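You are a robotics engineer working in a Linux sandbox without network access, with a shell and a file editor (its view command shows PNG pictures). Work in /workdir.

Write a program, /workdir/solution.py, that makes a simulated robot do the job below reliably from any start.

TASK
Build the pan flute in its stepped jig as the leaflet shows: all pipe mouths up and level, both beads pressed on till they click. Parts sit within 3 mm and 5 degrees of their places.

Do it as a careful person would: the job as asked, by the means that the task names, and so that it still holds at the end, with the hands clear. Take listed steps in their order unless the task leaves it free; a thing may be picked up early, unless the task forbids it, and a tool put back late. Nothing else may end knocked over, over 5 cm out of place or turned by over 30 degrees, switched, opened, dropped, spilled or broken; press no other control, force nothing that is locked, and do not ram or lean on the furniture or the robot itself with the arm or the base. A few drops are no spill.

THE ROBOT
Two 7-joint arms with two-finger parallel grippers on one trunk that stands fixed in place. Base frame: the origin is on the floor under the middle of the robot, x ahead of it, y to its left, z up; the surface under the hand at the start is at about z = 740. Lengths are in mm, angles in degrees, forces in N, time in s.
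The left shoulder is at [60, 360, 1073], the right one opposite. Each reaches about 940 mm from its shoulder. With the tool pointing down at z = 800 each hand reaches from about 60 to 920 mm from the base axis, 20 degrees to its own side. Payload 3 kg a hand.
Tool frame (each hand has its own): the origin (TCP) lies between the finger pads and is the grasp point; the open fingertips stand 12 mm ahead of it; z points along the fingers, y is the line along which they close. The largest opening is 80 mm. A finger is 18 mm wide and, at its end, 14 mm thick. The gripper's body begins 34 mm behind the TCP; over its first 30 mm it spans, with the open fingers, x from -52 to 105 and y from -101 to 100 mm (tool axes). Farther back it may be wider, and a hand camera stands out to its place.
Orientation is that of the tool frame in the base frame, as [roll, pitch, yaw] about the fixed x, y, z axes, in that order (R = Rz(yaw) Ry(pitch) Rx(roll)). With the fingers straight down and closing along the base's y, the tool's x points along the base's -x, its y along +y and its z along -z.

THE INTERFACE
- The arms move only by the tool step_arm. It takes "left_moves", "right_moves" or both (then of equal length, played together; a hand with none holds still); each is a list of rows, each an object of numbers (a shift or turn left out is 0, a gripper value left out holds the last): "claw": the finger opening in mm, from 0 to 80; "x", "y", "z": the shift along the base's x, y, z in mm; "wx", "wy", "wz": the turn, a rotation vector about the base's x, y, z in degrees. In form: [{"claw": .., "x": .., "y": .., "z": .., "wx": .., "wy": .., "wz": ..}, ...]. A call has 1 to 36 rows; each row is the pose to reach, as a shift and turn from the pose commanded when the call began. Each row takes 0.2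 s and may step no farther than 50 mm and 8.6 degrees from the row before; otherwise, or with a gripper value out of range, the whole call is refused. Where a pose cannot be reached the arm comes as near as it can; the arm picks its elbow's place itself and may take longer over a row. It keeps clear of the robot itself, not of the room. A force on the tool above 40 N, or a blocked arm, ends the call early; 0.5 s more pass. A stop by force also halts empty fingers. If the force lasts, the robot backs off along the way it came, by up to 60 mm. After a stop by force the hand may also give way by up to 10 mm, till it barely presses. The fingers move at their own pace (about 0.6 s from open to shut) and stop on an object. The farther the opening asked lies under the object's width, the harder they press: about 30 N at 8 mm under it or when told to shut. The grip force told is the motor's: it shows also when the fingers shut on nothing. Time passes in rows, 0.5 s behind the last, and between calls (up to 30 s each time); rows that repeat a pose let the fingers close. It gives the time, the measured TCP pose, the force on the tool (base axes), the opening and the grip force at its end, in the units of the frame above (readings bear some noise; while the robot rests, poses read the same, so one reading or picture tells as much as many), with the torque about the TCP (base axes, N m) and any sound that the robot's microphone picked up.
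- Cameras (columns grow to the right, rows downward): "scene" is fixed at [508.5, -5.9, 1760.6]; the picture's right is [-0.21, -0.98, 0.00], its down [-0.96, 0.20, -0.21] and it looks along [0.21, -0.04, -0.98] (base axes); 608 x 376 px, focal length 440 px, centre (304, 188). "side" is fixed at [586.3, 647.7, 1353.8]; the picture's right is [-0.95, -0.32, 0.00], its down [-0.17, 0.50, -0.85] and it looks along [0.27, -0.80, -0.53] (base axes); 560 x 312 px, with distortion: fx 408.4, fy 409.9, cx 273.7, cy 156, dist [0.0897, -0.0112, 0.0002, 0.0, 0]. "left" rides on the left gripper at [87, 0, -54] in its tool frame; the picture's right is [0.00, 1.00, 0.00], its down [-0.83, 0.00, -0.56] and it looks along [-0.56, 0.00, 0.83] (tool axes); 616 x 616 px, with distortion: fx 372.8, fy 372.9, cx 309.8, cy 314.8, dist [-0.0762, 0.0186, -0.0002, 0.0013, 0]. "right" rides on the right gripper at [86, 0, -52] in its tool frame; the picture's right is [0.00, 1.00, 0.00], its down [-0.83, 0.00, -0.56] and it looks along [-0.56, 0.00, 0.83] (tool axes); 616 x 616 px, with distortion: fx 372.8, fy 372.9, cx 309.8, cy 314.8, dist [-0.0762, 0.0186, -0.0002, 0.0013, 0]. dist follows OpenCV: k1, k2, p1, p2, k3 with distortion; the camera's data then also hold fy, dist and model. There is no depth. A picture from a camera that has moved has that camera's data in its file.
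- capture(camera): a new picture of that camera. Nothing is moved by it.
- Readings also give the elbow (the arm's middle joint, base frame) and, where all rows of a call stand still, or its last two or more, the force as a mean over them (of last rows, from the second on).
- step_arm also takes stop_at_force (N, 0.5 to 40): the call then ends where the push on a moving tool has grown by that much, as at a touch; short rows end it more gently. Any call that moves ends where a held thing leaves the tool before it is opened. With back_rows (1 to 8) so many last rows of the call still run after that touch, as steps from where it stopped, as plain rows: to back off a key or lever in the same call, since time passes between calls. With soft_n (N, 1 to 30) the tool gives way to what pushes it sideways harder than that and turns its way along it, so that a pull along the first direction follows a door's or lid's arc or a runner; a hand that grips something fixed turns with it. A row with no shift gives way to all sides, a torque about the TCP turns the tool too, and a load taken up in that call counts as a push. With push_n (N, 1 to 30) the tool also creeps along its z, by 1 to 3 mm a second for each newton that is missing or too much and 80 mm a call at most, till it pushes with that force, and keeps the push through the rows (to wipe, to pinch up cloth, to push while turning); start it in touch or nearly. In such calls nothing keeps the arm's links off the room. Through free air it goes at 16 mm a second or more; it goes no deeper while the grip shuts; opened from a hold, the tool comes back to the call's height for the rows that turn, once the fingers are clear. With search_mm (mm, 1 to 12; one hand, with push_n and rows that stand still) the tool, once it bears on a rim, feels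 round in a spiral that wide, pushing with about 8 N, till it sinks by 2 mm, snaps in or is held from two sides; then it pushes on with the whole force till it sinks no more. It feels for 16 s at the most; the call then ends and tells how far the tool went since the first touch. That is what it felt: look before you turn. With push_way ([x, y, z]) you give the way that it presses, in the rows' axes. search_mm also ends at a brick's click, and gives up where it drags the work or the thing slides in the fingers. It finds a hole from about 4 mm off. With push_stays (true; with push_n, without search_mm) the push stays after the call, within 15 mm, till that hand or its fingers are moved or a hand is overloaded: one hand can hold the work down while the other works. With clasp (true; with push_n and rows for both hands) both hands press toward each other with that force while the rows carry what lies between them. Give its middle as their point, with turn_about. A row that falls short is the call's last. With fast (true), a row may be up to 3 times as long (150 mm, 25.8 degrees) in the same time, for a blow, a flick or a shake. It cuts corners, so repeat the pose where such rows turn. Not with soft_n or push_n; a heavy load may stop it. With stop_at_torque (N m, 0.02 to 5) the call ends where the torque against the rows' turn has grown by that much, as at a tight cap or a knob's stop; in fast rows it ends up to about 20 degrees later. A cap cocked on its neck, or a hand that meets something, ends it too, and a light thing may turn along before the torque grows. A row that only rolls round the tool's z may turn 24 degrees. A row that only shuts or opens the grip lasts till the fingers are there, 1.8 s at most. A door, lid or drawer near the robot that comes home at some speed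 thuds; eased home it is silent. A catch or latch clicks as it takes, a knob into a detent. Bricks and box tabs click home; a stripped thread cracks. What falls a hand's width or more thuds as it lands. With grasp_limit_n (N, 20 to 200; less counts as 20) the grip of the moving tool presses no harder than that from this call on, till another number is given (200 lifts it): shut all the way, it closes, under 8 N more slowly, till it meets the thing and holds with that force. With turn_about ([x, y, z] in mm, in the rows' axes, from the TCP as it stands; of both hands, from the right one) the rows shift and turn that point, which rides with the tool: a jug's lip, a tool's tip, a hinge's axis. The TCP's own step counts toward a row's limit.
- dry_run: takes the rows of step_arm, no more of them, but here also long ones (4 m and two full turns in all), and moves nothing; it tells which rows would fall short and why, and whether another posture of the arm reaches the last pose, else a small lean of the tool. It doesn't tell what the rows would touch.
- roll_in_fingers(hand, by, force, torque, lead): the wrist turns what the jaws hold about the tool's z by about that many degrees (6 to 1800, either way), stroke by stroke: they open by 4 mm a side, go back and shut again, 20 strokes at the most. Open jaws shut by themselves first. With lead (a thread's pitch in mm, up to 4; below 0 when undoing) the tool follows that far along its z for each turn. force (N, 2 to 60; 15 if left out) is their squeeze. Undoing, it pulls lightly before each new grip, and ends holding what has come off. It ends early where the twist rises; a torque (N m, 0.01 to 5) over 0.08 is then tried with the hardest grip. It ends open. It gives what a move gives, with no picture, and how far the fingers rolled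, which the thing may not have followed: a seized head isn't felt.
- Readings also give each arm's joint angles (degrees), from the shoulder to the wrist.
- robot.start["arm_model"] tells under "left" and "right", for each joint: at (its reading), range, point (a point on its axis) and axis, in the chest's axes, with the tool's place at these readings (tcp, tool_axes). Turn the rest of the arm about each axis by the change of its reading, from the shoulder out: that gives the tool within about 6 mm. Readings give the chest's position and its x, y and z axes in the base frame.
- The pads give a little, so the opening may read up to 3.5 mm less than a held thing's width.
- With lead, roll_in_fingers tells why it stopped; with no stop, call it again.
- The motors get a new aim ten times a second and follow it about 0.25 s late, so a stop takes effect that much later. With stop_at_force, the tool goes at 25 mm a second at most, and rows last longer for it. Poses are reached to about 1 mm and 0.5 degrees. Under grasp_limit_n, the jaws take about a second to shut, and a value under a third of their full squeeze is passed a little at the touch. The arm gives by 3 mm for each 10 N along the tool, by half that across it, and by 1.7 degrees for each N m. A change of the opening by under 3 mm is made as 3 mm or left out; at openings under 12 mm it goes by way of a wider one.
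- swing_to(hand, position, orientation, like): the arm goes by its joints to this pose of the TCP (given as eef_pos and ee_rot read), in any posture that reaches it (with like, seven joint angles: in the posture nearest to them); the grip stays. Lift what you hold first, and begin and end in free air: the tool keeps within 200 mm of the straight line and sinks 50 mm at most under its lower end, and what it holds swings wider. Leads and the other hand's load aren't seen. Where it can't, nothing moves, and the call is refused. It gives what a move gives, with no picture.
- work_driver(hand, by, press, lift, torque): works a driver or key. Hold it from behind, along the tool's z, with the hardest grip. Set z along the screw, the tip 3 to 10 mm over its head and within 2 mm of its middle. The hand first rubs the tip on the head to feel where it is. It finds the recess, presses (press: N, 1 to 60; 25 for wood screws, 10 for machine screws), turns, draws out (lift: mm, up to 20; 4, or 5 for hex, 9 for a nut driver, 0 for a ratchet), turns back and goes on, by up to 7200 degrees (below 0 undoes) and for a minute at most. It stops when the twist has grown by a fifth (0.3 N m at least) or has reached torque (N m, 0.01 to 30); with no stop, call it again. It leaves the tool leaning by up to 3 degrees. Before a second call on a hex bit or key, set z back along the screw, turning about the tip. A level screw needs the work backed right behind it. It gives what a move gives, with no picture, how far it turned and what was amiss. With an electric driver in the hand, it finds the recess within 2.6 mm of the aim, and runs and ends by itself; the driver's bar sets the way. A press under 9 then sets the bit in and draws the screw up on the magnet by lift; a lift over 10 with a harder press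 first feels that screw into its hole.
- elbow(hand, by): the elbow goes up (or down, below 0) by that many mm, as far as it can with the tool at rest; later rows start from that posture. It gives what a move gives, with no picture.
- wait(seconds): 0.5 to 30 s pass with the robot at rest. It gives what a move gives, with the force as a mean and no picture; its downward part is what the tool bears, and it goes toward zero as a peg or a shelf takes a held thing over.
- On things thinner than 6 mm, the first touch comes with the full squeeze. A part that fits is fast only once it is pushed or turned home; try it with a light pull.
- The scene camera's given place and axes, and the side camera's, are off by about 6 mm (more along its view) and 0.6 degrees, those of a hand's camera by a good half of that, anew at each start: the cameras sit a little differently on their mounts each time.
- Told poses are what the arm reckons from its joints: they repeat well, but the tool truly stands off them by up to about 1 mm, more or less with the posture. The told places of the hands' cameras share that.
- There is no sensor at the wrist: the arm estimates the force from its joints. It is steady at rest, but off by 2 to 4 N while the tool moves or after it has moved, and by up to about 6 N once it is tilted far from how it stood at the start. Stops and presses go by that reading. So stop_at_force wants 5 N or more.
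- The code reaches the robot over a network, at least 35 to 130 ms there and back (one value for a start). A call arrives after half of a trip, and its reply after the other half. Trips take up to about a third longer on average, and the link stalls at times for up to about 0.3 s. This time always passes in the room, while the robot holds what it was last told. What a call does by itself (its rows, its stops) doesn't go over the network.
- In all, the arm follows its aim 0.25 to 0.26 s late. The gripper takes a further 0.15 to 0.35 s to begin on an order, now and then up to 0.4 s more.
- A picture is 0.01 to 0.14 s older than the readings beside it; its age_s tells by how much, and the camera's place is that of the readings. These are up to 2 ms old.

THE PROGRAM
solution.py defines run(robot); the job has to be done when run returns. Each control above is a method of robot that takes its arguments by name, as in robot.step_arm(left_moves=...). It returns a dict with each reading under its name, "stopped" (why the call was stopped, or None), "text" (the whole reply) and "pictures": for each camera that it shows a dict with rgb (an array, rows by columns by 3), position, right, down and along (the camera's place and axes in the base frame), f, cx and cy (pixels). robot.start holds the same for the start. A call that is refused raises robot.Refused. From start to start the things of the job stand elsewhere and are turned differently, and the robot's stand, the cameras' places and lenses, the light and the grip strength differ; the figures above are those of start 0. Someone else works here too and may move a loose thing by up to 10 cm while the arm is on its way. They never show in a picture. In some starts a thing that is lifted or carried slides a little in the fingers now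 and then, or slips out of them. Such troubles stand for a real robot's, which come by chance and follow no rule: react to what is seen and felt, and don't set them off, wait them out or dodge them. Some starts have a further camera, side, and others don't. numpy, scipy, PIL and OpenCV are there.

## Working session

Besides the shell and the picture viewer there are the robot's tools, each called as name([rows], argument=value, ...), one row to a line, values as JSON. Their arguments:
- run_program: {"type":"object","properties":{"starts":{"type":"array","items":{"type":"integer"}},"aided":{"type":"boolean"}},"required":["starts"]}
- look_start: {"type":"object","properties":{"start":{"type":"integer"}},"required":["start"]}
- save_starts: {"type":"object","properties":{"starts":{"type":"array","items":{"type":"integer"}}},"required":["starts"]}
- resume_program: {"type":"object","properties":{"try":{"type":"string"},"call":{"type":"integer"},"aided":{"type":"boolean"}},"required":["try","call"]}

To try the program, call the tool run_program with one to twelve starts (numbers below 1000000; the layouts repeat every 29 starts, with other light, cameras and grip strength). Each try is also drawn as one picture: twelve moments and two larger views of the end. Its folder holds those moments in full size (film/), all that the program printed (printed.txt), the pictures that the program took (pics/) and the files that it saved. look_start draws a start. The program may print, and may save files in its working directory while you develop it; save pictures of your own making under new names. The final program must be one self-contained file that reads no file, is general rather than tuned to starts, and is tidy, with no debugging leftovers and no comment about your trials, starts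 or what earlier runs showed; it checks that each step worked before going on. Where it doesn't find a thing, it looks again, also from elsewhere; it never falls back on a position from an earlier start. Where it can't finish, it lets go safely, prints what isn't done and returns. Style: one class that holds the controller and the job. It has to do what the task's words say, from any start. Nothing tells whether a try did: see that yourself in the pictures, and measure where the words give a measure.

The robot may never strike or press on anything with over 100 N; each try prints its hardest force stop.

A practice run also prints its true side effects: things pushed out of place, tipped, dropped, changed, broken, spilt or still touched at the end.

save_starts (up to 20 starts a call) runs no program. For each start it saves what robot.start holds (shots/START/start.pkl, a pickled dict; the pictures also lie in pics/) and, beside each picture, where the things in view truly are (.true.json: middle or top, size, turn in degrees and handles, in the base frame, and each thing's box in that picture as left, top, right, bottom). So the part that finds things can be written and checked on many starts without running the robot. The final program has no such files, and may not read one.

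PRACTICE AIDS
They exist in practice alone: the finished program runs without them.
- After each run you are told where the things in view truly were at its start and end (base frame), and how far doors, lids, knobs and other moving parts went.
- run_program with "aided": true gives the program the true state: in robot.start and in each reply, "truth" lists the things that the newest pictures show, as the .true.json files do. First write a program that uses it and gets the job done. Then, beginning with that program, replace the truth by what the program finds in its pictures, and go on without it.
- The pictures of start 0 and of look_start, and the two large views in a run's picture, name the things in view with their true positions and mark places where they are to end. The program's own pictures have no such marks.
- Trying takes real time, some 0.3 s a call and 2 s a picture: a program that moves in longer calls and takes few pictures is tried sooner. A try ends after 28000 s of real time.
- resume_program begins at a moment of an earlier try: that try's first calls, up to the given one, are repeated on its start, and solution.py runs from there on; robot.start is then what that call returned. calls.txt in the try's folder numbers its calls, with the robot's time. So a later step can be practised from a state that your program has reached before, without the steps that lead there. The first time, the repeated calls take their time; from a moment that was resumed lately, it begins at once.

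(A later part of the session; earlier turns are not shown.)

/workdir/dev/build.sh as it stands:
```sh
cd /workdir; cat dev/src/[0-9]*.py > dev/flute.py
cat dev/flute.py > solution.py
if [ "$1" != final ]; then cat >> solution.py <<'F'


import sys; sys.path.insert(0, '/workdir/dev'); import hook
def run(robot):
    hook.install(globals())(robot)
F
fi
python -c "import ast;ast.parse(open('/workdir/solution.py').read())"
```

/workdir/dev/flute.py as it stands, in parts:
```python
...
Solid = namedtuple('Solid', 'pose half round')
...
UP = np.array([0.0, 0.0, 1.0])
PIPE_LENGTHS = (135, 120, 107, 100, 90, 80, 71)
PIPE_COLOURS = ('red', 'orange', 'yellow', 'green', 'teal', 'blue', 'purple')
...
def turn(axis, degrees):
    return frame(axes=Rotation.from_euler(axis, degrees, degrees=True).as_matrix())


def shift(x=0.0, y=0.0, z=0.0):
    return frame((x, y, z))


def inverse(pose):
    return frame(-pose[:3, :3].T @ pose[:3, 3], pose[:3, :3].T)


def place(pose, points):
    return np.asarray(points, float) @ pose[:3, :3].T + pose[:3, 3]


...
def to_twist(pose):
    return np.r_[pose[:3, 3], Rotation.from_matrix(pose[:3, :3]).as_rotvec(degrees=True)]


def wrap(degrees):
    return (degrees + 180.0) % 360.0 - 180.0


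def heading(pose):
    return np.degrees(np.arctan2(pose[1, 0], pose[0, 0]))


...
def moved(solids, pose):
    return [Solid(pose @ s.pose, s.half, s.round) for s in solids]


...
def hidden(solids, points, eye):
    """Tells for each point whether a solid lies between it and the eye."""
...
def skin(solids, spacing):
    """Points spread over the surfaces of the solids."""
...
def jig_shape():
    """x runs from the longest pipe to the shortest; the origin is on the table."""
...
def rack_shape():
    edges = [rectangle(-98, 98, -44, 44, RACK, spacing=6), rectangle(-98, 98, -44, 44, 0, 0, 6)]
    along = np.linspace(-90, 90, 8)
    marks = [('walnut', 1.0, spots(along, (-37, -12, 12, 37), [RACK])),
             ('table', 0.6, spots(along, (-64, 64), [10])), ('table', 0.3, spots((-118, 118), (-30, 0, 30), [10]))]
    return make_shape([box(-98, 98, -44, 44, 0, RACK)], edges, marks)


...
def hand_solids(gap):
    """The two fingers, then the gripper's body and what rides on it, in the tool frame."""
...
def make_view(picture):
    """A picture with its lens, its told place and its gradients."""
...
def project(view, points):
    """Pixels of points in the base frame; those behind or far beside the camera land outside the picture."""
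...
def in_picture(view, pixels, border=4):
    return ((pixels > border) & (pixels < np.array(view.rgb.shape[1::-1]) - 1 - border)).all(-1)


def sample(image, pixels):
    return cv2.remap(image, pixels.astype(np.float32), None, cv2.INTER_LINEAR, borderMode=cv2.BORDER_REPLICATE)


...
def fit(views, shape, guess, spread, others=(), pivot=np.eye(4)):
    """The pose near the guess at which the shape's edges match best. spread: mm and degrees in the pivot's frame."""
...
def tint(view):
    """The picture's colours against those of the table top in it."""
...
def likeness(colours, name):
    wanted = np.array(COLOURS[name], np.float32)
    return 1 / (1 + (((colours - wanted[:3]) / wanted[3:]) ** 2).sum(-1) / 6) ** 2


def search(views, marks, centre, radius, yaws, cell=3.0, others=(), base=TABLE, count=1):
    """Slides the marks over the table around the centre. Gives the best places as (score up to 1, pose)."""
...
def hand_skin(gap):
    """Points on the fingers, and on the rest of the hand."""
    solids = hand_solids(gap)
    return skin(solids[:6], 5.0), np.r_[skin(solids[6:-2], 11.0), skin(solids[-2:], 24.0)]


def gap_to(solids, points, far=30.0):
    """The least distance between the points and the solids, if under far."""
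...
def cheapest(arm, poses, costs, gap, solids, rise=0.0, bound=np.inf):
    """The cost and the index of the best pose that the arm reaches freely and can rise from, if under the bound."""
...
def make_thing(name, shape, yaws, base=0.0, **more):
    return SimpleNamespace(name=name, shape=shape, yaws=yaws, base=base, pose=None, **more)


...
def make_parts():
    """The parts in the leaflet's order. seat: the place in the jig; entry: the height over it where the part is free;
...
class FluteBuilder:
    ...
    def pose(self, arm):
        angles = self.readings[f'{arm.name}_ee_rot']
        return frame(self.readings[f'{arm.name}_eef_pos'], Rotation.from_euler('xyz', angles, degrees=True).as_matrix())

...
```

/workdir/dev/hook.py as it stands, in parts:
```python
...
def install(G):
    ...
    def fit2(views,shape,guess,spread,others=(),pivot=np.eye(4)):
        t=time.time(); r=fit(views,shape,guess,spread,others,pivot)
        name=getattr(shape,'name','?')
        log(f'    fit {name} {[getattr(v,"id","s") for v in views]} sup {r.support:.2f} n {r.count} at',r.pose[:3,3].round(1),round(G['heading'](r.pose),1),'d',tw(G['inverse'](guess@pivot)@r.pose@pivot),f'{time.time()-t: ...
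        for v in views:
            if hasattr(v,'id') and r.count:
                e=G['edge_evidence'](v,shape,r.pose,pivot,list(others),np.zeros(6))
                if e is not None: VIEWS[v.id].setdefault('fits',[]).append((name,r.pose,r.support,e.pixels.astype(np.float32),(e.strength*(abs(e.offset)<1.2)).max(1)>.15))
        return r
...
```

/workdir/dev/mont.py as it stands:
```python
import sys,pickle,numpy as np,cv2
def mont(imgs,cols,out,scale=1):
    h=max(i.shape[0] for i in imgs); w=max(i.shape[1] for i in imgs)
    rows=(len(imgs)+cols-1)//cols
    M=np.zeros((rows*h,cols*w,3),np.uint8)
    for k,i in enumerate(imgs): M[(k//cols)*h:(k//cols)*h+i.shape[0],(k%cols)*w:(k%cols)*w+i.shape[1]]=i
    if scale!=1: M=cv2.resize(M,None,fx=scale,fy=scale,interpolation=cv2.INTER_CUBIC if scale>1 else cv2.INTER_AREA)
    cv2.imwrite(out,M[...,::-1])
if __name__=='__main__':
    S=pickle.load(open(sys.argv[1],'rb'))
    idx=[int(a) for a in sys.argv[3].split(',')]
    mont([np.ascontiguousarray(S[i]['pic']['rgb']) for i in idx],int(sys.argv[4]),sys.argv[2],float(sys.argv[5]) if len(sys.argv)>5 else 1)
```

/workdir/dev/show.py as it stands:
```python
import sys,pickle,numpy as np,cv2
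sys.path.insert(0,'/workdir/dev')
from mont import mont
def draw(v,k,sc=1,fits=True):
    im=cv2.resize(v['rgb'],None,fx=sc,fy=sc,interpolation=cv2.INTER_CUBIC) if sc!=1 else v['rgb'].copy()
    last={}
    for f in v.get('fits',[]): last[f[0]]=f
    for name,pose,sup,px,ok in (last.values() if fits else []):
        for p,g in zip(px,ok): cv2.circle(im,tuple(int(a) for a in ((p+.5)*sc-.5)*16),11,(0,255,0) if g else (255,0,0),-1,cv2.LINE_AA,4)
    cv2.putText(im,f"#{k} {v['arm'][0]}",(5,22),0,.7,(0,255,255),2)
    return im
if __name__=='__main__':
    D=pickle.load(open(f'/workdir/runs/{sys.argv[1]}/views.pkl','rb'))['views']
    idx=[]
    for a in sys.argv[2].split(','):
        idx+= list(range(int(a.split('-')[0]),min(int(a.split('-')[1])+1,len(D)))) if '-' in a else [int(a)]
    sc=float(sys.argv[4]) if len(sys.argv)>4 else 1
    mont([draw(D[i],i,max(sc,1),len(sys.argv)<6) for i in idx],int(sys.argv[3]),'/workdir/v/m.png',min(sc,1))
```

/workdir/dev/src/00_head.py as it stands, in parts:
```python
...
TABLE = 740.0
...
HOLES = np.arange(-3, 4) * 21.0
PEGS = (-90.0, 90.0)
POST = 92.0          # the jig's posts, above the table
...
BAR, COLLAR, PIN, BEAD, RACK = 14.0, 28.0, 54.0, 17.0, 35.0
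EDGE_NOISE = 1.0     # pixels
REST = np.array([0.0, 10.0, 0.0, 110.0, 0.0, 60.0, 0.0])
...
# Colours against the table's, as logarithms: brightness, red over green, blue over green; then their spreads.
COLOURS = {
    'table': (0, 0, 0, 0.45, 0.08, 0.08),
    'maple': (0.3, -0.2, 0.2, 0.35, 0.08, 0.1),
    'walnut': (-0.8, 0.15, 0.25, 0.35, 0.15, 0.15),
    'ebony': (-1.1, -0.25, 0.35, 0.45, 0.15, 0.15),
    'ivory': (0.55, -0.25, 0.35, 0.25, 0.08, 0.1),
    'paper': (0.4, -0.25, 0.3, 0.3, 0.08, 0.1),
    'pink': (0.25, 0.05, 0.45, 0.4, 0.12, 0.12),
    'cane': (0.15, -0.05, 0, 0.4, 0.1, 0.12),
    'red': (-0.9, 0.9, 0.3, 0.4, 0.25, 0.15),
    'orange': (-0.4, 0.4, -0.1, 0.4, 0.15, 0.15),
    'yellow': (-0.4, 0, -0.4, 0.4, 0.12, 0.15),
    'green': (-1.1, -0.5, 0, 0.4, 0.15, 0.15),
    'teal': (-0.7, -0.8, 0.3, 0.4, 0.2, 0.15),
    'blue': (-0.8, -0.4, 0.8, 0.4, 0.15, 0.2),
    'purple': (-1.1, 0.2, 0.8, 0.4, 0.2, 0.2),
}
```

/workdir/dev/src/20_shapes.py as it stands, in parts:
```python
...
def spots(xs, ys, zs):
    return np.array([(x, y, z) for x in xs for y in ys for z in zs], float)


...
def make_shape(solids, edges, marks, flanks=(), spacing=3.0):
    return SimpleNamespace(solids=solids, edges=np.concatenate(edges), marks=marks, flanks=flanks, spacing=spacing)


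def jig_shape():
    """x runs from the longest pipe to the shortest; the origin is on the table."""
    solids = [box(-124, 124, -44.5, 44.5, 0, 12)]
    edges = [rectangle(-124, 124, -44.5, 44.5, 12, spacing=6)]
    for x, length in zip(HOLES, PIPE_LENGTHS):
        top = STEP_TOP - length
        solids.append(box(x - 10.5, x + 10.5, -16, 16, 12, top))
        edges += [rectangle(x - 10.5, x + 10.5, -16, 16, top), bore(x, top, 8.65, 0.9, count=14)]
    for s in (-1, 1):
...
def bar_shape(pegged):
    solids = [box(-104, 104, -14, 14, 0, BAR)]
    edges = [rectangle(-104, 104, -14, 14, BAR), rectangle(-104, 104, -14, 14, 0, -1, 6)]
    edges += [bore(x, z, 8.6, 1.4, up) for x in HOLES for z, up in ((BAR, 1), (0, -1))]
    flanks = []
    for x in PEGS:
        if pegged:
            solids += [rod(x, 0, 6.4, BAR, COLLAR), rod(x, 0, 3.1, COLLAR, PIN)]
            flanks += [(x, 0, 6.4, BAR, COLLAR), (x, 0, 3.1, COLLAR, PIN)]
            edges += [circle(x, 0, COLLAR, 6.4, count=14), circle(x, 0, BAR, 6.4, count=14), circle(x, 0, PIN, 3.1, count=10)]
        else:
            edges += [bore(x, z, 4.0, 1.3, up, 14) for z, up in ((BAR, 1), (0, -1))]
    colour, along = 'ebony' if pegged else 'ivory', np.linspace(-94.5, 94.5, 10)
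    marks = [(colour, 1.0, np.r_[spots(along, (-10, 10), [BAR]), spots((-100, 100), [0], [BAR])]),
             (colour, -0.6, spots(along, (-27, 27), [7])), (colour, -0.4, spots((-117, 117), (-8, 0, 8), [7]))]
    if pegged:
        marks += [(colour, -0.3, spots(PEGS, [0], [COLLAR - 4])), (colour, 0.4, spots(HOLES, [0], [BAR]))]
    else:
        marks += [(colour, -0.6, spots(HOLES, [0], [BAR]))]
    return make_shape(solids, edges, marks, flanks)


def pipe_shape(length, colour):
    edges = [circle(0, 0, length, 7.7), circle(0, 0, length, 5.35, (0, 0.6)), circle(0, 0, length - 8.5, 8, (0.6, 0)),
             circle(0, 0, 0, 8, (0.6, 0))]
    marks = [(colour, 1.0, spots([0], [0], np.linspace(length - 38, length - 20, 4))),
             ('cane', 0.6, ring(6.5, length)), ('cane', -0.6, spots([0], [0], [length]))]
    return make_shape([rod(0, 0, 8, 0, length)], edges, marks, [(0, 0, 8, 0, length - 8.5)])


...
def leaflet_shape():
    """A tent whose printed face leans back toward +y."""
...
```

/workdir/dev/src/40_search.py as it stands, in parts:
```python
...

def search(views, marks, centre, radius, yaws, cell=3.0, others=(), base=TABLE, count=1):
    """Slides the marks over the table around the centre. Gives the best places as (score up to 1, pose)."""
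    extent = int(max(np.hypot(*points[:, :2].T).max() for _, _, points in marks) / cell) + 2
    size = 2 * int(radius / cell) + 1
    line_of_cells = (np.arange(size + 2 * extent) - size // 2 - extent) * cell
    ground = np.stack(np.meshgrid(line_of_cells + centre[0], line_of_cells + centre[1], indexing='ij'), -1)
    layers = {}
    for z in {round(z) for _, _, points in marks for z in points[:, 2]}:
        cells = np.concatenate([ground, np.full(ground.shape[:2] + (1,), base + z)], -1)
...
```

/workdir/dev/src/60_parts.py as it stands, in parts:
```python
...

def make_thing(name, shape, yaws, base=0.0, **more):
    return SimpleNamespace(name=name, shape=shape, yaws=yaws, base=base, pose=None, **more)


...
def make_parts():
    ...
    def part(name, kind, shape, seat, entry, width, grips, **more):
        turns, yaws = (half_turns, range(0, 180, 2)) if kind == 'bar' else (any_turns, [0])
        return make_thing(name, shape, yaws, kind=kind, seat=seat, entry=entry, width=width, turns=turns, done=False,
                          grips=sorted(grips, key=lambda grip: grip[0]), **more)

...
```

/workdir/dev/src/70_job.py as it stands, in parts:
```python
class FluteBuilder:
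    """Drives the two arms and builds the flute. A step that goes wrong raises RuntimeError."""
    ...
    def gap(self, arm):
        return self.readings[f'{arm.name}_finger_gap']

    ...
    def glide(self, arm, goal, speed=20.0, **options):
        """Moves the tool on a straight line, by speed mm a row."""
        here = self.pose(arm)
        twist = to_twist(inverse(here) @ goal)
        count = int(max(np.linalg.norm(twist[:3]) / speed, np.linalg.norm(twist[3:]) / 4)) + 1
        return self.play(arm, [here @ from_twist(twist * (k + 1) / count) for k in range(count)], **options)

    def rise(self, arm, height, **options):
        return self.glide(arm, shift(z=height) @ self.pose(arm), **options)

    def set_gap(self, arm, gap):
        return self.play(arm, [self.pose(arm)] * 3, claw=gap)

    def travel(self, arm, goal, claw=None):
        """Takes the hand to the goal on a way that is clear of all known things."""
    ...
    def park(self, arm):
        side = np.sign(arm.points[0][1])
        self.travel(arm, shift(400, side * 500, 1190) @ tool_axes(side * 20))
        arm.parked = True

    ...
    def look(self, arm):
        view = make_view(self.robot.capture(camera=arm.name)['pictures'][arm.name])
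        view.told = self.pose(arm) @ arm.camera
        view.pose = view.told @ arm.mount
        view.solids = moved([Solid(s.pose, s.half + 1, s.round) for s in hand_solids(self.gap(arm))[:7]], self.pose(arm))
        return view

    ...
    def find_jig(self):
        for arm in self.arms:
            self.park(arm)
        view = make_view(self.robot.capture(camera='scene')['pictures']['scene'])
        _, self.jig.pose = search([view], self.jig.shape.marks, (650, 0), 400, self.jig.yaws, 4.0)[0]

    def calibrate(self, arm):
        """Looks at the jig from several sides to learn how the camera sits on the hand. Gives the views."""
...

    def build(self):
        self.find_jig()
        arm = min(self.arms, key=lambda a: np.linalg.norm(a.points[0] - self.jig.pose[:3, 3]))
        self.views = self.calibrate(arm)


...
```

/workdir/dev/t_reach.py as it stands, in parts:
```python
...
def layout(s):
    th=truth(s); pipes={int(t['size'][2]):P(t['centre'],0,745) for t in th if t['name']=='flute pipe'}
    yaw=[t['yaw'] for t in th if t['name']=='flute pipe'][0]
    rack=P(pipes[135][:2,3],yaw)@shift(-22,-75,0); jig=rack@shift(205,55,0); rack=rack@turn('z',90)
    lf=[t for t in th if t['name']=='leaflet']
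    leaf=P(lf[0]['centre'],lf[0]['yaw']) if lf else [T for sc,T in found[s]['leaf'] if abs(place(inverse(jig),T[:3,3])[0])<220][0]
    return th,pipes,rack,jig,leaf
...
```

```bash
cd /workdir; cat > dev/lv.py <<'E'
import sys,glob;sys.path.insert(0,'/workdir/dev')
from flute import *; from tl import *
import t_reach
def P(c,a,z=740): return shift(c[0],c[1],z)@turn('z',a)
def load(run,idx=None):
    D=pickle.load(open(f'/workdir/runs/{run}/views.pkl','rb')); V=[]
    for k,d in enumerate(D['views']):
        if idx is not None and k not in idx: continue
        A=d['pose'][:3,:3]
        v=make_view(dict(rgb=d['rgb'],position=d['pose'][:3,3],right=A[:,0],down=A[:,1],along=A[:,2],f=d['focal'][0],fy=d['focal'][1],cx=d['centre'][0],cy=d['centre'][1],dist=d['dist']))
        v.told=d['told']; v.pose=v.told@D['mount'][d['arm']]; v.d=d; v.id=k; v.tool=d['tool']
        v.solids=moved([Solid(s.pose,s.half+1,s.round) for s in hand_solids(d['gap'])[:7]],d['tool']); V.append(v)
    return D,V
def true(s):
    th,pipes,rack,jig,leaf=t_reach.layout(s%29)
    g=lambda n:[P(t['centre'],t['yaw']) for t in th if n in t['name']]
    T={'jig':jig,'rack':rack,'pegged bar':g('pegged')[0],'upper bar':g('upper')[0],'first bead':g('bead')[0],'second bead':g('bead')[1]}
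    for L,c in zip(PIPE_LENGTHS,PIPE_COLOURS): T[c+' pipe']=pipes[L]
    return T,leaf
def things():
    return [make_thing('jig',jig_shape(),range(0,360,3)),make_thing('rack',rack_shape(),range(0,180,3))]+make_parts()
E
cat > dev/t_col.py <<'E'
from lv import *
import collections
C=collections.defaultdict(list)
for run in sorted(glob.glob('runs/008_*')):
    s=int(run.split('start')[1]); D,V=load(run[5:]); T,leaf=true(s); off=D['jig']@inverse(T['jig']); TH=things()
    print(s,to_twist(inverse(T['jig'])@D['jig']).round(1),[to_twist(m).round(1) for m in D['mount'].values() if m[0,3]],[round(f[2],2) for v in V for f in v.d.get('fits',[])])
    for t in TH: t.pose=off@T[t.name]
    for t in TH:
        oth=[x for u in TH if u is not t for x in moved(u.shape.solids,u.pose)]
        for k,(name,w,pts) in enumerate(t.shape.marks):
            for v in V:
                p=place(t.pose,pts); px=project(v,p); ok=in_picture(v,px)&~hidden(oth+v.solids,p,v.pose[:3,3])
                if t.kind!='pipe' if hasattr(t,'kind') else True: ok&=~hidden(moved(t.shape.solids,t.pose),p+UP*.6,v.pose[:3,3])|(name=='pink')
                if ok.any(): C[t.name.replace('second','first') if k==0 or 'pipe' not in t.name else 'pipe',k,name,w]+=list(sample(tint(v),px[ok][None])[0])
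for k,c in C.items():
    c=np.array(c); q=np.percentile(c,[10,50,90],axis=0); print(k,len(c),q[1].round(2),((q[2]-q[0])/2.56).round(2),'like',likeness(c,k[2]).mean().round(2))
E
python dev/t_col.py
```

```text
29 [-0.2 -0.5 -0.1 -0.   0.  -0. ] [array([ 0.6, -3. , -0.3,  0.1,  0.1,  0.1])] [0.92, 0.62, 0.88, 0.89, 0.91, 0.91]
32 [ 1.6  0.7  0.2  0.  -0.  -0.1] [array([ 1. ,  2. , -6. , -0.1,  0. ,  0.2])] [0.93, 0.64, 0.86, 0.92, 0.9, 0.94]
33 [ 0.1 -0.6 -0.1 -0.  -0.   0.3] [array([ 1. ,  1.7, -2.6,  0.1,  0.1, -0.3])] [0.92, 0.59, 0.95, 0.9, 0.86, 0.9]
34 [ 0.4 -0.2 -0.  -0.  -0.  -0.1] [array([ 1.9, -0.5, -3.4, -0.1,  0.2,  0.1])] [0.88, 0.56, 0.92, 0.92, 0.88, 0.91]
37 [ 0.5  0.1  0.   0.  -0.  -0. ] [array([ 2.4,  1. , -4.5, -0.1, -0.1,  0.2])] [0.92, 0.59, 0.85, 0.85, 0.87, 0.86]
40 [-0.1  0.4  0.   0.  -0.  -0.3] [array([ 1.4,  2.5, -5. , -0.3,  0.1, -0.1])] [0.86, 0.56, 0.79, 0.84, 0.82, 0.89]
41 [ 1.2  0.2 -0.1 -0.  -0.   0.1] [array([-0.4,  6.3,  0.1, -0.1, -0.2, -0.1])] [0.92, 0.6, 0.86, 0.89, 0.88, 0.92]
43 [ 0.2  0.1  0.   0.  -0.  -0. ] [array([ 0.9,  1. ,  4.1, -0.2,  0.1, -0.2])] [0.87, 0.59, 0.93, 0.89, 0.83, 0.86]
48 [-0.3 -0.9 -0.1 -0.   0.  -0. ] [array([-0.9,  4. , -0.4,  0.2,  0.3,  0.1])] [0.89, 0.61, 0.88, 0.85, 0.88, 0.89]
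51 [ 0.3 -0.5  0.  -0.  -0.   0.2] [array([-0.6, -0.8, -2.9,  0.1,  0.4, -0. ])] [0.88, 0.6, 0.95, 0.9, 0.85, 0.9]
54 [ 0.4  0.   0.   0.  -0.   0. ] [array([ 2.9,  5.1,  1.5,  0.1,  0. , -0.1])] [0.87, 0.56, 0.92, 0.88, 0.85, 0.84]
56 [ 0.7 -0.2  0.  -0.  -0.  -0. ] [array([ 3.4, -5.5,  0. , -0.1, -0.1,  0.1])] [0.87, 0.57, 0.84, 0.85, 0.88, 0.82]
('jig', 0, 'maple', 1.0) 821 [ 0.48 -0.2   0.22] [0.11 0.02 0.02] like 0.87
('jig', 1, 'maple', 0.6) 476 [ 0.48 -0.2   0.22] [0.13 0.02 0.02] like 0.86
('jig', 2, 'walnut', 1.0) 848 [-0.73  0.12  0.11] [0.27 0.07 0.07] like 0.59
('jig', 3, 'walnut', 0.4) 600 [-0.45  0.14  0.1 ] [0.18 0.05 0.05] like 0.53
('jig', 4, 'walnut', -0.5) 1165 [-0.13  0.01  0.  ] [0.18 0.03 0.04] like 0.21
('rack', 0, 'walnut', 1.0) 1364 [-0.61  0.16  0.08] [0.21 0.08 0.07] like 0.54
('rack', 1, 'table', 0.6) 558 [-0.1   0.01  0.  ] [0.14 0.03 0.04] like 0.84
('rack', 2, 'table', 0.3) 281 [-0.15  0.03 -0.02] [0.13 0.03 0.04] like 0.81
('pegged bar', 0, 'ebony', 1.0) 1194 [-0.77 -0.2   0.31] [0.41 0.04 0.03] like 0.64
('pegged bar', 1, 'ebony', -0.6) 1144 [-0.12  0.01  0.01] [0.23 0.03 0.04] like 0.1
('pegged bar', 2, 'ebony', -0.4) 321 [-0.07  0.    0.  ] [0.19 0.03 0.04] like 0.1
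('pegged bar', 4, 'ebony', 0.4) 408 [-1.78 -0.01  0.1 ] [0.57 0.1  0.12] like 0.17
('red pipe', 0, 'red', 1.0) 217 [-0.9   0.82  0.07] [0.2  0.19 0.07] like 0.45
('pipe', 1, 'cane', 0.6) 3016 [ 0.13 -0.11  0.01] [0.14 0.04 0.06] like 0.77
('pipe', 2, 'cane', -0.6) 379 [-1.53  0.12 -0.31] [0.42 0.08 0.12] like 0.05
('orange pipe', 0, 'orange', 1.0) 235 [-0.47  0.37 -0.25] [0.17 0.12 0.06] like 0.6
('yellow pipe', 0, 'yellow', 1.0) 186 [-0.31  0.01 -0.42] [0.23 0.04 0.07] like 0.8
('green pipe', 0, 'green', 1.0) 220 [-1.09 -0.6  -0.19] [0.39 0.21 0.06] like 0.45
('teal pipe', 0, 'teal', 1.0) 230 [-0.77 -0.77  0.21] [0.33 0.28 0.1 ] like 0.66
('blue pipe', 0, 'blue', 1.0) 240 [-0.93 -0.44  0.74] [0.41 0.18 0.31] like 0.61
('purple pipe', 0, 'purple', 1.0) 178 [-1.62  0.21  0.66] [0.6  0.12 0.32] like 0.36
('upper bar', 0, 'ivory', 1.0) 1276 [ 0.6  -0.25  0.31] [0.1  0.02 0.02] like 0.87
('upper bar', 1, 'ivory', -0.6) 1141 [-0.19  0.02 -0.01] [0.21 0.03 0.04] like 0.03
('upper bar', 2, 'ivory', -0.4) 337 [-0.11  0.01 -0.02] [0.21 0.03 0.04] like 0.03
('upper bar', 3, 'ivory', -0.6) 409 [-1.11 -0.1   0.16] [0.45 0.11 0.12] like 0.02
('first bead', 0, 'pink', 1.0) 786 [0.35 0.03 0.38] [0.14 0.06 0.02] like 0.79
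('first bead', 1, 'pink', -1.0) 1107 [-0.07  0.01  0.  ] [0.21 0.03 0.04] like 0.09
```

```bash
cd /workdir; python - <<'E'
p='dev/src/00_head.py'; s=open(p).read()
a=s.index("COLOURS = {\n    'table'")
s=s[:a]+'''COLOURS = {
    'table': (-0.08, 0.01, 0, 0.35, 0.06, 0.07),
    'dark': (-1.6, 0, 0, 0.6, 0.3, 0.35),
    'maple': (0.42, -0.2, 0.22, 0.3, 0.06, 0.07),
    'walnut': (-0.65, 0.14, 0.11, 0.3, 0.09, 0.08),
    'ebony': (-0.9, -0.2, 0.3, 0.55, 0.07, 0.07),
    'ivory': (0.58, -0.25, 0.31, 0.2, 0.05, 0.05),
    'paper': (0.4, -0.24, 0.29, 0.3, 0.05, 0.06),
    'pink': (0.3, 0.04, 0.38, 0.3, 0.09, 0.07),
    'cane': (0.13, -0.11, 0.01, 0.25, 0.06, 0.08),
    'red': (-0.9, 0.82, 0.07, 0.35, 0.22, 0.1),
    'orange': (-0.47, 0.37, -0.25, 0.3, 0.14, 0.09),
    'yellow': (-0.31, 0.01, -0.42, 0.35, 0.07, 0.09),
    'green': (-1.09, -0.6, -0.19, 0.45, 0.22, 0.1),
    'teal': (-0.77, -0.77, 0.21, 0.4, 0.28, 0.12),
    'blue': (-0.93, -0.44, 0.74, 0.45, 0.2, 0.3),
    'purple': (-1.6, 0.21, 0.66, 0.6, 0.14, 0.3),
}


'''
open(p,'w').write(s)
p='dev/src/20_shapes.py'; s=open(p).read()
s=s.replace("""        marks += [(colour, -0.3, spots(PEGS, [0], [COLLAR - 4])), (colour, 0.4, spots(HOLES, [0], [BAR]))]
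    else:
        marks += [(colour, -0.6, spots(HOLES, [0], [BAR]))]
""","""        marks.append((colour, -0.3, spots(PEGS, [0], [COLLAR - 4])))
""").replace("(colour, -0.4, spots((-117, 117), (-8, 0, 8), [7]))]","(colour, -0.4, spots((-117, 117), (-8, 0, 8), [7])),\n             ('dark', 0.4, spots(HOLES, [0], [BAR]))]")
s=s.replace("('cane', -0.6, spots([0], [0], [length]))","('dark', 0.4, spots([0], [0], [length]))")
open(p,'w').write(s)
E
sh dev/build.sh
cat > dev/t_spot.py <<'E'
from lv import *
import time
from show import draw; from mont import mont
ims=[]
for run in sorted(glob.glob('runs/008_*')):
    s=int(run.split('start')[1]); D,V=load(run[5:]); T,leaf=true(s); off=D['jig']@inverse(T['jig']); TH=things(); TH[0].pose=D['jig']; out=[]; t0=time.time()
    LF=leaflet_shape(); c=search(V,LF.marks,D['jig'][:3,3],750,range(0,360,4),8.0,moved(TH[0].shape.solids,D['jig']),count=4)
    for sc,g in c:
        r=fit(V,LF,g,(10,10,1,.5,.5,3),moved(TH[0].shape.solids,D['jig'])); print('   leaf',round(sc,2),g[:2,3].round(),heading(g).round(),r.pose[:2,3].round(),heading(r.pose).round(),round(r.support,2),r.count)
    out.append(f'leaf {time.time()-t0:.1f}s')
    for t in TH[1:]:
        t0=time.time(); oth=[x for u in TH if u is not t and u.pose is not None for x in moved(u.shape.solids,u.pose)]
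        pipe='pipe' in t.name
        c=search(V,t.shape.marks,TH[1].pose[:3,3] if pipe else D['jig'][:3,3],100 if pipe else 420,t.yaws,2.0 if pipe else 4.0,oth,TABLE+t.base,3)
        R=[(sc,fit(V,t.shape,g,(3,3,.3,.1,.1,2),oth)) for sc,g in c]
        t.pose=R[0][1].pose
        e=min(np.linalg.norm((off@T[n])[:2,3]-t.pose[:2,3]) for n in T if n.split()[-1]=='bead'==t.name.split()[-1] or n==t.name)
        out.append(f"{t.name[:3]} {e:.1f} "+'|'.join(f'{sc*100:.0f},{r.support*100:.0f}' for sc,r in R[:2])+f' {time.time()-t0:.1f}s')
    print(s,'; '.join(out),flush=True)
E
python dev/t_spot.py
```

```text
   leaf 0.67 [1069. -101.] -100.0 [1074. -104.] -98.0 1.0 362
   leaf 0.64 [1077.  491.] -88.0 [1080.  516.] -90.0 1.0 142
   leaf 0.51 [1165.   67.] -164.0 [1166.   69.] -162.0 0.32 274
   leaf 0.48 [1053.  267.] -92.0 [1081.  286.] -90.0 0.43 275
29 leaf 0.5s; rac 0.2 57,80|57,46 0.4s; peg 0.8 65,79|34,32 0.9s; red 0.4 69,84|41,30 0.3s; ora 0.3 70,84|39,16 0.3s; yel 0.4 66,82|39,81 0.3s; gre 0.3 68,80|59,29 0.3s; tea 0.3 72,81|37,25 0.3s; blu 0.3 71,84|32,14 0.3s; pur 0.3 69,71|36,16 0.3s; upp 1.3 75,95|41,45 0.7s; fir 0.5 80,77|75,74 0.3s; sec 0.6 75,74|51,77 0.3s
   leaf 0.61 [1014.  -85.] -100.0 [1020.  -88.] -101.0 0.97 396
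   leaf 0.51 [1062.  363.] -100.0 [1081.  377.] -98.0 0.39 236
   leaf 0.48 [1078.  547.] -88.0 [1081.  564.] -90.0 0.9 154
   leaf 0.44 [ 990. -293.] -100.0 [ 981. -293.] -101.0 0.74 296
32 leaf 0.5s; rac 0.4 55,78|51,47 0.4s; peg 0.3 68,79|35,39 0.9s; red 0.4 72,90|35,34 0.3s; ora 0.2 71,83|35,23 0.3s; yel 0.5 68,72|32,31 0.3s; gre 0.4 67,77|38,77 0.3s; tea 0.3 71,83|39,22 0.3s; blu 0.3 69,84|32,21 0.3s; pur 0.5 62,73|38,23 0.3s; upp 0.7 79,96|42,46 0.8s; fir 0.7 81,71|78,68 0.3s; sec 0.3 78,68|52,28 0.3s
   leaf 0.69 [ 499. -328.] 172.0 [ 496. -328.] 173.0 1.0 331
   leaf 0.5 [ 771. -336.] 168.0 [ 782. -366.] 172.0 0.49 269
   leaf 0.46 [ 963. -360.] 168.0 [ 967. -358.] 166.0 0.36 102
   leaf 0.45 [ 355. -160.] -88.0 [ 349. -152.] -91.0 0.33 312
33 leaf 0.6s; rac 0.1 59,82|56,44 0.4s; peg 0.8 69,84|38,38 1.0s; red 0.3 76,86|37,28 0.3s; ora 0.4 85,81|50,35 0.4s; yel 0.2 69,75|38,37 0.3s; gre 0.5 75,83|48,35 0.3s; tea 0.2 73,87|41,27 0.3s; blu 0.3 75,89|31,61 0.3s; pur 0.3 66,75|35,19 0.3s; upp 0.3 73,97|36,51 0.8s; fir 0.4 74,78|69,84 0.4s; sec 0.5 69,84|49,79 0.4s
   leaf 0.69 [ 619. -361.] 176.0 [ 611. -359.] 175.0 0.99 336
   leaf 0.55 [ 803. -369.] 172.0 [ 818. -378.] 175.0 0.8 257
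   leaf 0.53 [ 403. -321.] 168.0 [ 400. -339.] 175.0 0.7 295
   leaf 0.48 [ 995. -369.] 168.0 [1006. -387.] 174.0 0.58 118
34 leaf 0.5s; rac 0.1 58,82|55,46 0.4s; peg 0.5 61,83|34,70 1.0s; red 0.3 72,84|43,82 0.3s; ora 0.5 80,80|41,30 0.3s; yel 0.6 63,76|40,36 0.3s; gre 0.6 74,78|40,35 0.3s; tea 0.4 74,87|40,19 0.3s; blu 0.5 74,87|37,71 0.3s; pur 0.7 71,73|36,63 0.3s; upp 0.6 87,95|47,46 0.8s; fir 0.3 86,79|67,70 0.3s; sec 0.3 67,70|51,79 0.3s
   leaf 0.62 [1013.  -30.] -84.0 [1019.  -31.] -86.0 0.96 377
   leaf 0.57 [1077.  482.] -84.0 [1082.  496.] -90.0 0.75 137
   leaf 0.55 [1085.  146.] -148.0 [1088.  155.] -152.0 0.27 302
   leaf 0.49 [1013. -486.] 180.0 [1008. -480.] 180.0 0.65 183
37 leaf 0.5s; rac 0.5 57,77|53,35 0.4s; peg 0.8 65,70|35,31 0.8s; red 0.9 72,79|47,78 0.3s; ora 0.4 74,79|40,18 0.3s; yel 1.0 71,70|42,24 0.3s; gre 0.7 68,69|57,23 0.3s; tea 0.4 71,68|35,21 0.3s; blu 0.5 70,73|30,26 0.3s; pur 0.7 67,59|37,15 0.3s; upp 1.0 84,94|45,45 0.8s; fir 0.3 87,69|80,75 0.3s; sec 0.5 80,75|45,22 0.3s
   leaf 0.51 [1063.   37.] -92.0 [1083.   42.] -93.0 0.92 398
   leaf 0.48 [1103.  221.] -104.0 [1093.  224.] -93.0 0.59 342
   leaf 0.46 [ 807. -395.] 172.0 [ 805. -394.] 173.0 0.37 270
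   leaf 0.44 [1111.  525.] -88.0 [1135.  510.] -90.0 0.54 163
40 leaf 0.6s; rac 186.3 54,42|51,82 0.4s; peg 1.1 57,74|30,72 0.8s; red 82.3 27,15|26,20 0.3s; ora 123.5 25,25|24,8 0.3s; yel 137.4 26,19|26,18 0.3s; gre 174.5 35,14|26,18 0.3s; tea 92.5 35,62|28,20 0.3s; blu 138.0 29,38|29,31 0.3s; pur 271.4 33,16|32,18 0.3s; upp 1.0 73,93|35,46 0.7s; fir 0.9 78,74|64,66 0.3s; sec 0.7 64,66|55,74 0.3s
   leaf 0.64 [1103.   92.] -104.0 [1109.   96.] -103.0 0.96 412
   leaf 0.54 [1127.  372.] -88.0 [1134.  349.] -89.0 0.54 268
   leaf 0.53 [1063.  -92.] -104.0 [1062. -107.] -103.0 0.59 393
   leaf 0.5 [1127.  636.] -92.0 [1132.  618.] -90.0 0.64 142
41 leaf 0.5s; rac 186.9 52,49|51,84 0.4s; peg 1.0 65,75|31,34 0.8s; red 83.7 27,19|25,14 0.3s; ora 123.5 25,22|24,14 0.3s; yel 126.5 28,28|27,27 0.3s; gre 175.2 29,18|28,29 0.2s; tea 76.9 34,54|32,16 0.3s; blu 137.3 31,47|31,18 0.3s; pur 304.9 39,0|38,51 0.2s; upp 1.2 85,95|43,54 0.7s; fir 0.4 87,80|66,64 0.3s; sec 0.6 66,64|43,28 0.3s
   leaf 0.71 [ 619. -321.] 176.0 [ 622. -325.] 176.0 0.94 342
   leaf 0.56 [ 803. -345.] 164.0 [ 822. -356.] 171.0 0.59 245
   leaf 0.53 [ 419. -305.] 176.0 [ 415. -311.] 176.0 0.66 312
   leaf 0.5 [1043. -377.] 176.0 [1042. -368.] 174.0 0.56 89
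43 leaf 0.5s; rac 225.4 57,37|56,79 0.4s; peg 0.7 72,76|34,33 0.8s; red 236.2 23,6|23,17 0.3s; ora 242.5 28,4|25,4 0.3s; yel 266.2 28,4|27,4 0.3s; gre 265.6 28,5|27,4 0.3s; tea 287.6 32,44|30,19 0.3s; blu 272.0 31,0|29,35 0.2s; pur 302.6 31,40|30,11 0.3s; upp 0.4 73,97|42,49 0.8s; fir 0.4 87,75|70,63 0.3s; sec 0.6 70,63|38,75 0.4s
   leaf 0.65 [1068.  -13.] -84.0 [1073.  -18.] -83.0 0.99 351
   leaf 0.59 [1052.  275.] -88.0 [1048.  288.] -86.0 0.71 257
   leaf 0.54 [1076.  459.] -84.0 [1084.  440.] -84.0 0.57 146
   leaf 0.5 [1132. -181.] -24.0 [1125. -185.] -23.0 0.18 314
48 leaf 0.6s; rac 186.9 56,43|56,80 0.4s; peg 0.7 66,76|31,31 0.9s; red 66.7 27,17|26,19 0.3s; ora 153.3 30,24|25,26 0.3s; yel 112.1 30,58|26,22 0.3s; gre 158.3 30,60|27,36 0.3s; tea 85.8 33,43|30,48 0.3s; blu 118.8 30,40|29,56 0.3s; pur 302.6 34,13|32,19 0.3s; upp 0.9 87,94|46,48 0.8s; fir 0.6 82,73|76,75 0.3s; sec 0.8 76,75|48,24 0.3s
   leaf 0.75 [ 629. -255.] -176.0 [ 627. -255.] -177.0 0.99 362
   leaf 0.55 [ 813. -263.] 164.0 [ 799. -280.] 166.0 0.33 317
   leaf 0.48 [1013. -295.] 156.0 [1000. -309.] 160.0 0.44 163
   leaf 0.48 [ 445. -127.] -72.0 [ 438. -131.] -74.0 0.25 379
51 leaf 0.5s; rac 0.1 56,81|56,39 0.4s; peg 0.3 60,83|32,17 0.8s; red 0.3 76,84|44,27 0.3s; ora 0.3 84,77|45,25 0.3s; yel 0.5 72,70|37,24 0.3s; gre 0.4 80,81|46,34 0.3s; tea 0.2 73,86|46,26 0.3s; blu 0.2 76,87|31,69 0.3s; pur 0.2 77,73|39,66 0.3s; upp 0.9 87,95|40,47 0.7s; fir 0.3 90,75|79,70 0.3s; sec 0.5 79,70|47,75 0.3s
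   leaf 0.67 [ 603. -313.] 176.0 [ 596. -316.] 176.0 0.98 350
   leaf 0.56 [ 787. -337.] 168.0 [ 797. -342.] 172.0 0.59 243
   leaf 0.53 [ 395. -297.] 172.0 [ 388. -303.] 177.0 0.71 302
   leaf 0.45 [179. -17.] 76.0 [175. -10.] 74.0 0.41 240
54 leaf 0.5s; rac 0.3 57,79|55,39 0.4s; peg 0.2 73,80|31,73 0.8s; red 0.3 74,81|45,76 0.3s; ora 0.5 82,77|45,30 0.3s; yel 0.6 65,71|43,34 0.3s; gre 0.7 74,73|47,28 0.3s; tea 0.4 78,86|41,17 0.3s; blu 0.5 74,84|34,27 0.3s; pur 0.6 71,69|36,65 0.3s; upp 0.6 85,96|45,50 0.7s; fir 0.3 83,63|81,74 0.3s; sec 0.4 81,74|50,63 0.3s
   leaf 0.64 [1053.  -98.] -80.0 [1055. -101.] -80.0 0.98 387
   leaf 0.6 [1061.  382.] -92.0 [1081.  393.] -90.0 0.84 127
   leaf 0.57 [1037.  166.] -100.0 [1044.  159.] -103.0 0.31 303
   leaf 0.53 [1181. -234.] -4.0 [1178. -231.] -1.0 0.26 327
56 leaf 0.5s; rac 0.2 58,74|53,26 0.4s; peg 0.9 65,75|33,34 0.9s; red 0.6 67,78|38,27 0.3s; ora 0.6 74,73|34,21 0.3s; yel 0.8 68,74|33,74 0.3s; gre 0.7 68,72|41,25 0.3s; tea 0.4 73,74|35,19 0.3s; blu 0.5 72,79|32,63 0.3s; pur 0.6 63,65|35,16 0.3s; upp 1.4 80,97|37,47 0.7s; fir 0.8 82,77|76,72 0.3s; sec 0.4 76,72|44,77 0.3s
```

```bash
cd /workdir; python - <<'E'
p='dev/src/40_search.py'; s=open(p).read()
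s=s.replace('''def search(views''','''def resemblance(views, marks, pose, others):
    """How well the colours at the marks agree with a thing at this pose, up to 1."""
    score = 0.0
    for name, weight, points in marks:
        points, values = place(pose, points), []
        for view in views:
            pixels = project(view, points)
            seen = in_picture(view, pixels, 1) & ~hidden(others + view.solids, points, view.pose[:3, 3])
            values += list(likeness(sample(tint(view), pixels[None])[0], name)[seen])
        score += weight * (np.mean(values) if values else 0.25)
    return score / sum(weight for _, weight, _ in marks if weight > 0)


def search(views''')
open(p,'w').write(s)

p='dev/src/20_shapes.py'; s=open(p).read()
s=s.replace('''    return SimpleNamespace(solids=solids, edges=np.concatenate(edges), marks=marks, flanks=flanks, spacing=spacing)
''','''    return SimpleNamespace(solids=solids, edges=np.concatenate(edges), marks=marks, flanks=flanks, spacing=spacing)


def joined(shapes, poses):
    """One shape made of several upright ones."""
    edges = [np.c_[place(pose, shape.edges[:, :3]), shape.edges[:, 3:12] @ np.kron(np.eye(3), pose[:3, :3].T), shape.edges[:, 12]]
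             for shape, pose in zip(shapes, poses)]
    flanks = [(*place(pose, (x, y, (z0 + z1) / 2))[:2], radius, z0 + pose[2, 3], z1 + pose[2, 3])
              for shape, pose in zip(shapes, poses) for x, y, radius, z0, z1 in shape.flanks]
    return make_shape([s for shape, pose in zip(shapes, poses) for s in moved(shape.solids, pose)], edges, [], flanks)
''')
open(p,'w').write(s)

p='dev/src/60_parts.py'; s=open(p).read()
s=s.replace('''        return make_thing(name, shape, yaws, kind=kind, seat=seat, entry=entry, width=width, turns=turns, done=False,
                          grips=sorted(grips, key=lambda grip: grip[0]), **more)''','''        grips = [(cost, grip) for cost, grip in grips if gap_to(shape.solids, place(grip, hand_skin(width)[1])) > 4]
        return make_thing(name, shape, yaws, kind=kind, seat=seat, entry=entry, width=width, turns=turns, done=False,
                          grips=sorted(grips, key=lambda grip: grip[0]), **more)''')
s=s.replace("def make_thing(name, shape, yaws, base=0.0, **more):\n    return SimpleNamespace(name=name, shape=shape, yaws=yaws, base=base, pose=None, **more)","def make_thing(name, shape, yaws, base=0.0, kind=None, **more):\n    return SimpleNamespace(name=name, shape=shape, yaws=yaws, base=base, kind=kind, pose=None, **more)")
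s+='''def lean(pose):
    return np.degrees(np.arccos(np.clip(pose[2, 2], -1, 1)))


def offset(part, pose, wanted):
    """How far (mm) and by how much (degrees) the part at this pose is off the wanted one."""
    between = inverse(wanted) @ pose
    middle = part.shape.solids[0].pose[:3, 3]
    angle = max(lean(between), abs(wrap(2 * heading(between))) / 2 * (part.kind == 'bar'))
    return np.linalg.norm(place(pose, middle) - place(wanted, middle)), angle


'''
open(p,'w').write(s)

p='dev/src/70_job.py'; s=open(p).read()
a=s.index("    def build(self):")
s=s[:a]+'''    def spot(self, thing, views, centre, radius, cell=3.0):
        """Searches the views for the thing around the centre, and notes its pose if it is there."""
        others, best, points = self.solids(thing), 0.0, skin(thing.shape.solids, 5 * cell)
        barred = self.solids(thing, self.rack) if thing.kind == 'pipe' else others
        for _, guess in search(views, thing.shape.marks, centre, radius, thing.yaws, cell, others, TABLE + thing.base, 4):
            found = fit(views, thing.shape, guess, (cell, cell, 0.4, 0.1, 0.1, 2), others)
            colour = resemblance(views, thing.shape.marks, found.pose, others)
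            if (found.count >= 20 and found.support > 0.55 and colour > 0.42 and found.support * colour > max(best, 0.3)
                    and gap_to(barred, place(found.pose, points)) > -4):
                best, thing.pose = found.support * colour, found.pose
        return best > 0

    def survey(self):
        self.find_jig()
        arm = min(self.arms, key=lambda a: np.linalg.norm(a.points[0] - self.jig.pose[:3, 3]))
        views, middle = self.calibrate(arm), self.jig.pose[:3, 3]
        for _ in range(2):
            leaflet = make_thing('leaflet', leaflet_shape(), range(0, 360, 4))
            if self.spot(leaflet, views, middle, 750, 8.0):
                self.leaflets.append(leaflet)
        self.spot(self.rack, views, middle, 420, 4.0)
        for part in self.parts:
            if part.kind == 'pipe':
                self.spot(part, views, self.rack.pose[:3, 3], 100, 2.0)
            else:
                self.spot(part, views, middle, 450)
        self.unseen = []

    def confirm(self, part, view, spread=2.0):
        """Measures the resting part anew. Gives None if the view doesn't show its place, else whether it is there."""
        others = self.solids(part)
        found = fit([view], part.shape, part.pose, (spread, spread, 0.7, 0.4, 0.4, 0.6 * spread), others, part.shape.solids[0].pose)
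        if found.count < 20:
            return None
        if found.support < 0.55 or resemblance([view], part.shape.marks, found.pose, others) < 0.3:
            return False
        part.pose = found.pose
        return True

    def inspect(self, arm, view):
        """Measures how the held part sits in the fingers."""
        part, tool = arm.held, self.pose(arm)
        fits = [fit([view], part.shape, tool @ arm.grip, spread, self.solids(), inverse(arm.grip))
                for spread in ((1.2, 0.8, 1.2, 0.8, 1.5, 0.8), (4, 1, 4, 1.5, 6, 1.5))]
        found = fits[1] if fits[1].support > fits[0].support + 0.03 else fits[0]
        if abs(self.gap(arm) - part.width) > 5 or found.support < 0.5:
            raise RuntimeError(f'the {part.name} is not in the fingers as it was')
        arm.grip = inverse(tool) @ found.pose

    def sight_jig(self, view):
        """Measures the jig, with what is seated in it, as this view has it."""
        things = [self.jig] + [part for part in self.parts if part.done]
        whole = joined([thing.shape for thing in things], [inverse(self.jig.pose) @ thing.pose for thing in things])
        held = [s for arm in self.arms if arm.held for s in moved(arm.held.shape.solids, self.pose(arm) @ arm.grip)]
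        found = fit([view], whole, self.jig.pose, (1.2, 1.2, 1.0, 0.12, 0.12, 0.25), self.solids(*things) + held, shift(z=POST))
        if found.count < 60 or found.support < 0.55:
            return False
        change = found.pose @ inverse(self.jig.pose)
        for thing in things:
            thing.pose = change @ thing.pose
        return True

    # ------------------------------------------------------------ handling

    def plan(self, part, goal, entry):
        """The best hand and grasp to take the part from where it is to the goal, or None."""
        solids, best, free = self.solids(part), SimpleNamespace(cost=np.inf), np.zeros(len(part.turns))
        for arm in sorted(self.arms, key=lambda a: a.parked):
            for cost, grip in part.grips:
                cost += 1.0 * arm.parked + 1.0 * (not arm.calibrated)
                if cost >= best.cost:
                    break
                picks = part.pose @ part.turns @ grip
                more, pick = cheapest(arm, picks, free + cost, part.width + 14, solids, HOVER, best.cost)
                if pick is not None:
                    cost, put = cheapest(arm, goal @ part.turns @ grip, free + more, part.width + 7, solids, entry, best.cost)
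                    if put is not None:
                        best = SimpleNamespace(cost=cost, arm=arm, grip=inverse(part.pose) @ picks[pick])
        return best if best.cost < np.inf else None

    def use(self, arm):
        for other in self.arms:
            if other is not arm and not other.parked:
                self.park(other)
        if not arm.calibrated:
            self.set_gap(arm, 80)
            self.calibrate(arm)

    def pick(self, part, plan):
        arm = plan.arm
        self.use(arm)
        self.travel(arm, shift(z=HOVER) @ part.pose @ plan.grip, part.width + 14)
        if self.confirm(part, self.look(arm)) is False:
            raise RuntimeError(f'the {part.name} is not where it was')
        grasp = part.pose @ plan.grip
        self.glide(arm, shift(z=HOVER - 10) @ grasp)
        self.glide(arm, grasp, 5, stop_at_force=8)
        if np.linalg.norm(self.pose(arm)[:3, 3] - grasp[:3, 3]) > 2.5:
            raise RuntimeError(f'the hand met something on its way to the {part.name}')
        self.confirm(part, self.look(arm), 1.0)
        self.set_gap(arm, 0)
        if abs(self.gap(arm) - part.width) > 5:
            raise RuntimeError(f'the fingers missed the {part.name}')
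        arm.held, arm.grip = part, inverse(self.pose(arm)) @ part.pose
        self.rise(arm, HOVER, speed=12)
        self.inspect(arm, self.look(arm))

    def seat(self, arm):
        """Carries the held part to the jig and lowers it into its place."""
        part, solids = arm.held, self.solids()
        tools = part.seat @ part.turns @ inverse(arm.grip)
        _, best = cheapest(arm, self.jig.pose @ tools, np.zeros(len(tools)), part.width + 7, solids, part.entry)
        if best is None:
            raise RuntimeError(f'the hand cannot seat the {part.name} with this grip')
        seat = part.seat @ part.turns[best]
        beside = np.array([self.jig.pose @ shift(0, y, part.entry) @ tools[best] for y in (-32, 32, 0)])
        _, side = cheapest(arm, beside, np.array([0, 0, 5.0]), part.width, solids)
        self.travel(arm, beside[side])
        for step in range(2):
            view = self.look(arm)
            self.inspect(arm, view)
            self.sight_jig(view)
            goal = self.jig.pose @ seat @ inverse(arm.grip)
            self.glide(arm, shift(z=part.entry - 4 * step) @ goal, 10)
        self.glide(arm, shift(z=-4) @ goal, 4, stop_at_force=9)
        print(part.name, 'short by', (self.pose(arm)[:3, 3] - goal[:3, 3]).round(1))
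        if part.kind == 'bead':
            self.glide(arm, shift(z=-12) @ goal, 1.5, stop_at_force=28)
            print(part.name, 'pushed', (self.pose(arm)[:3, 3] - goal[:3, 3]).round(1), self.readings['text'][-200:])
        self.look(arm)
        part.pose = self.pose(arm) @ arm.grip
        self.set_gap(arm, part.width + 7)
        arm.held = None
        self.rise(arm, HOVER, speed=12)
        view = self.look(arm)
        self.sight_jig(view)
        self.confirm(part, view)
        print(part.name, 'off', to_twist(inverse(self.jig.pose @ seat) @ part.pose).round(1))
        part.done = True

    def build(self):
        self.survey()
        for part in self.parts:
            plan = self.plan(part, self.jig.pose @ part.seat, part.entry)
            self.pick(part, plan)
            self.seat(plan.arm)


def run(robot):
    FluteBuilder(robot).build()
'''
open(p,'w').write(s)
p='dev/src/00_head.py'; s=open(p).read()
s=s.replace("EDGE_NOISE =","HOVER = 55.0         # the hand's height over a grasp, before and after it\nEDGE_NOISE =")
open(p,'w').write(s)
p='dev/hook.py'; s=open(p).read()
s=s.replace("name=getattr(shape,'name','?')","name=getattr(shape,'name','whole')")
open(p,'w').write(s)
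E
sh dev/build.sh
```

```text
(no output)
```

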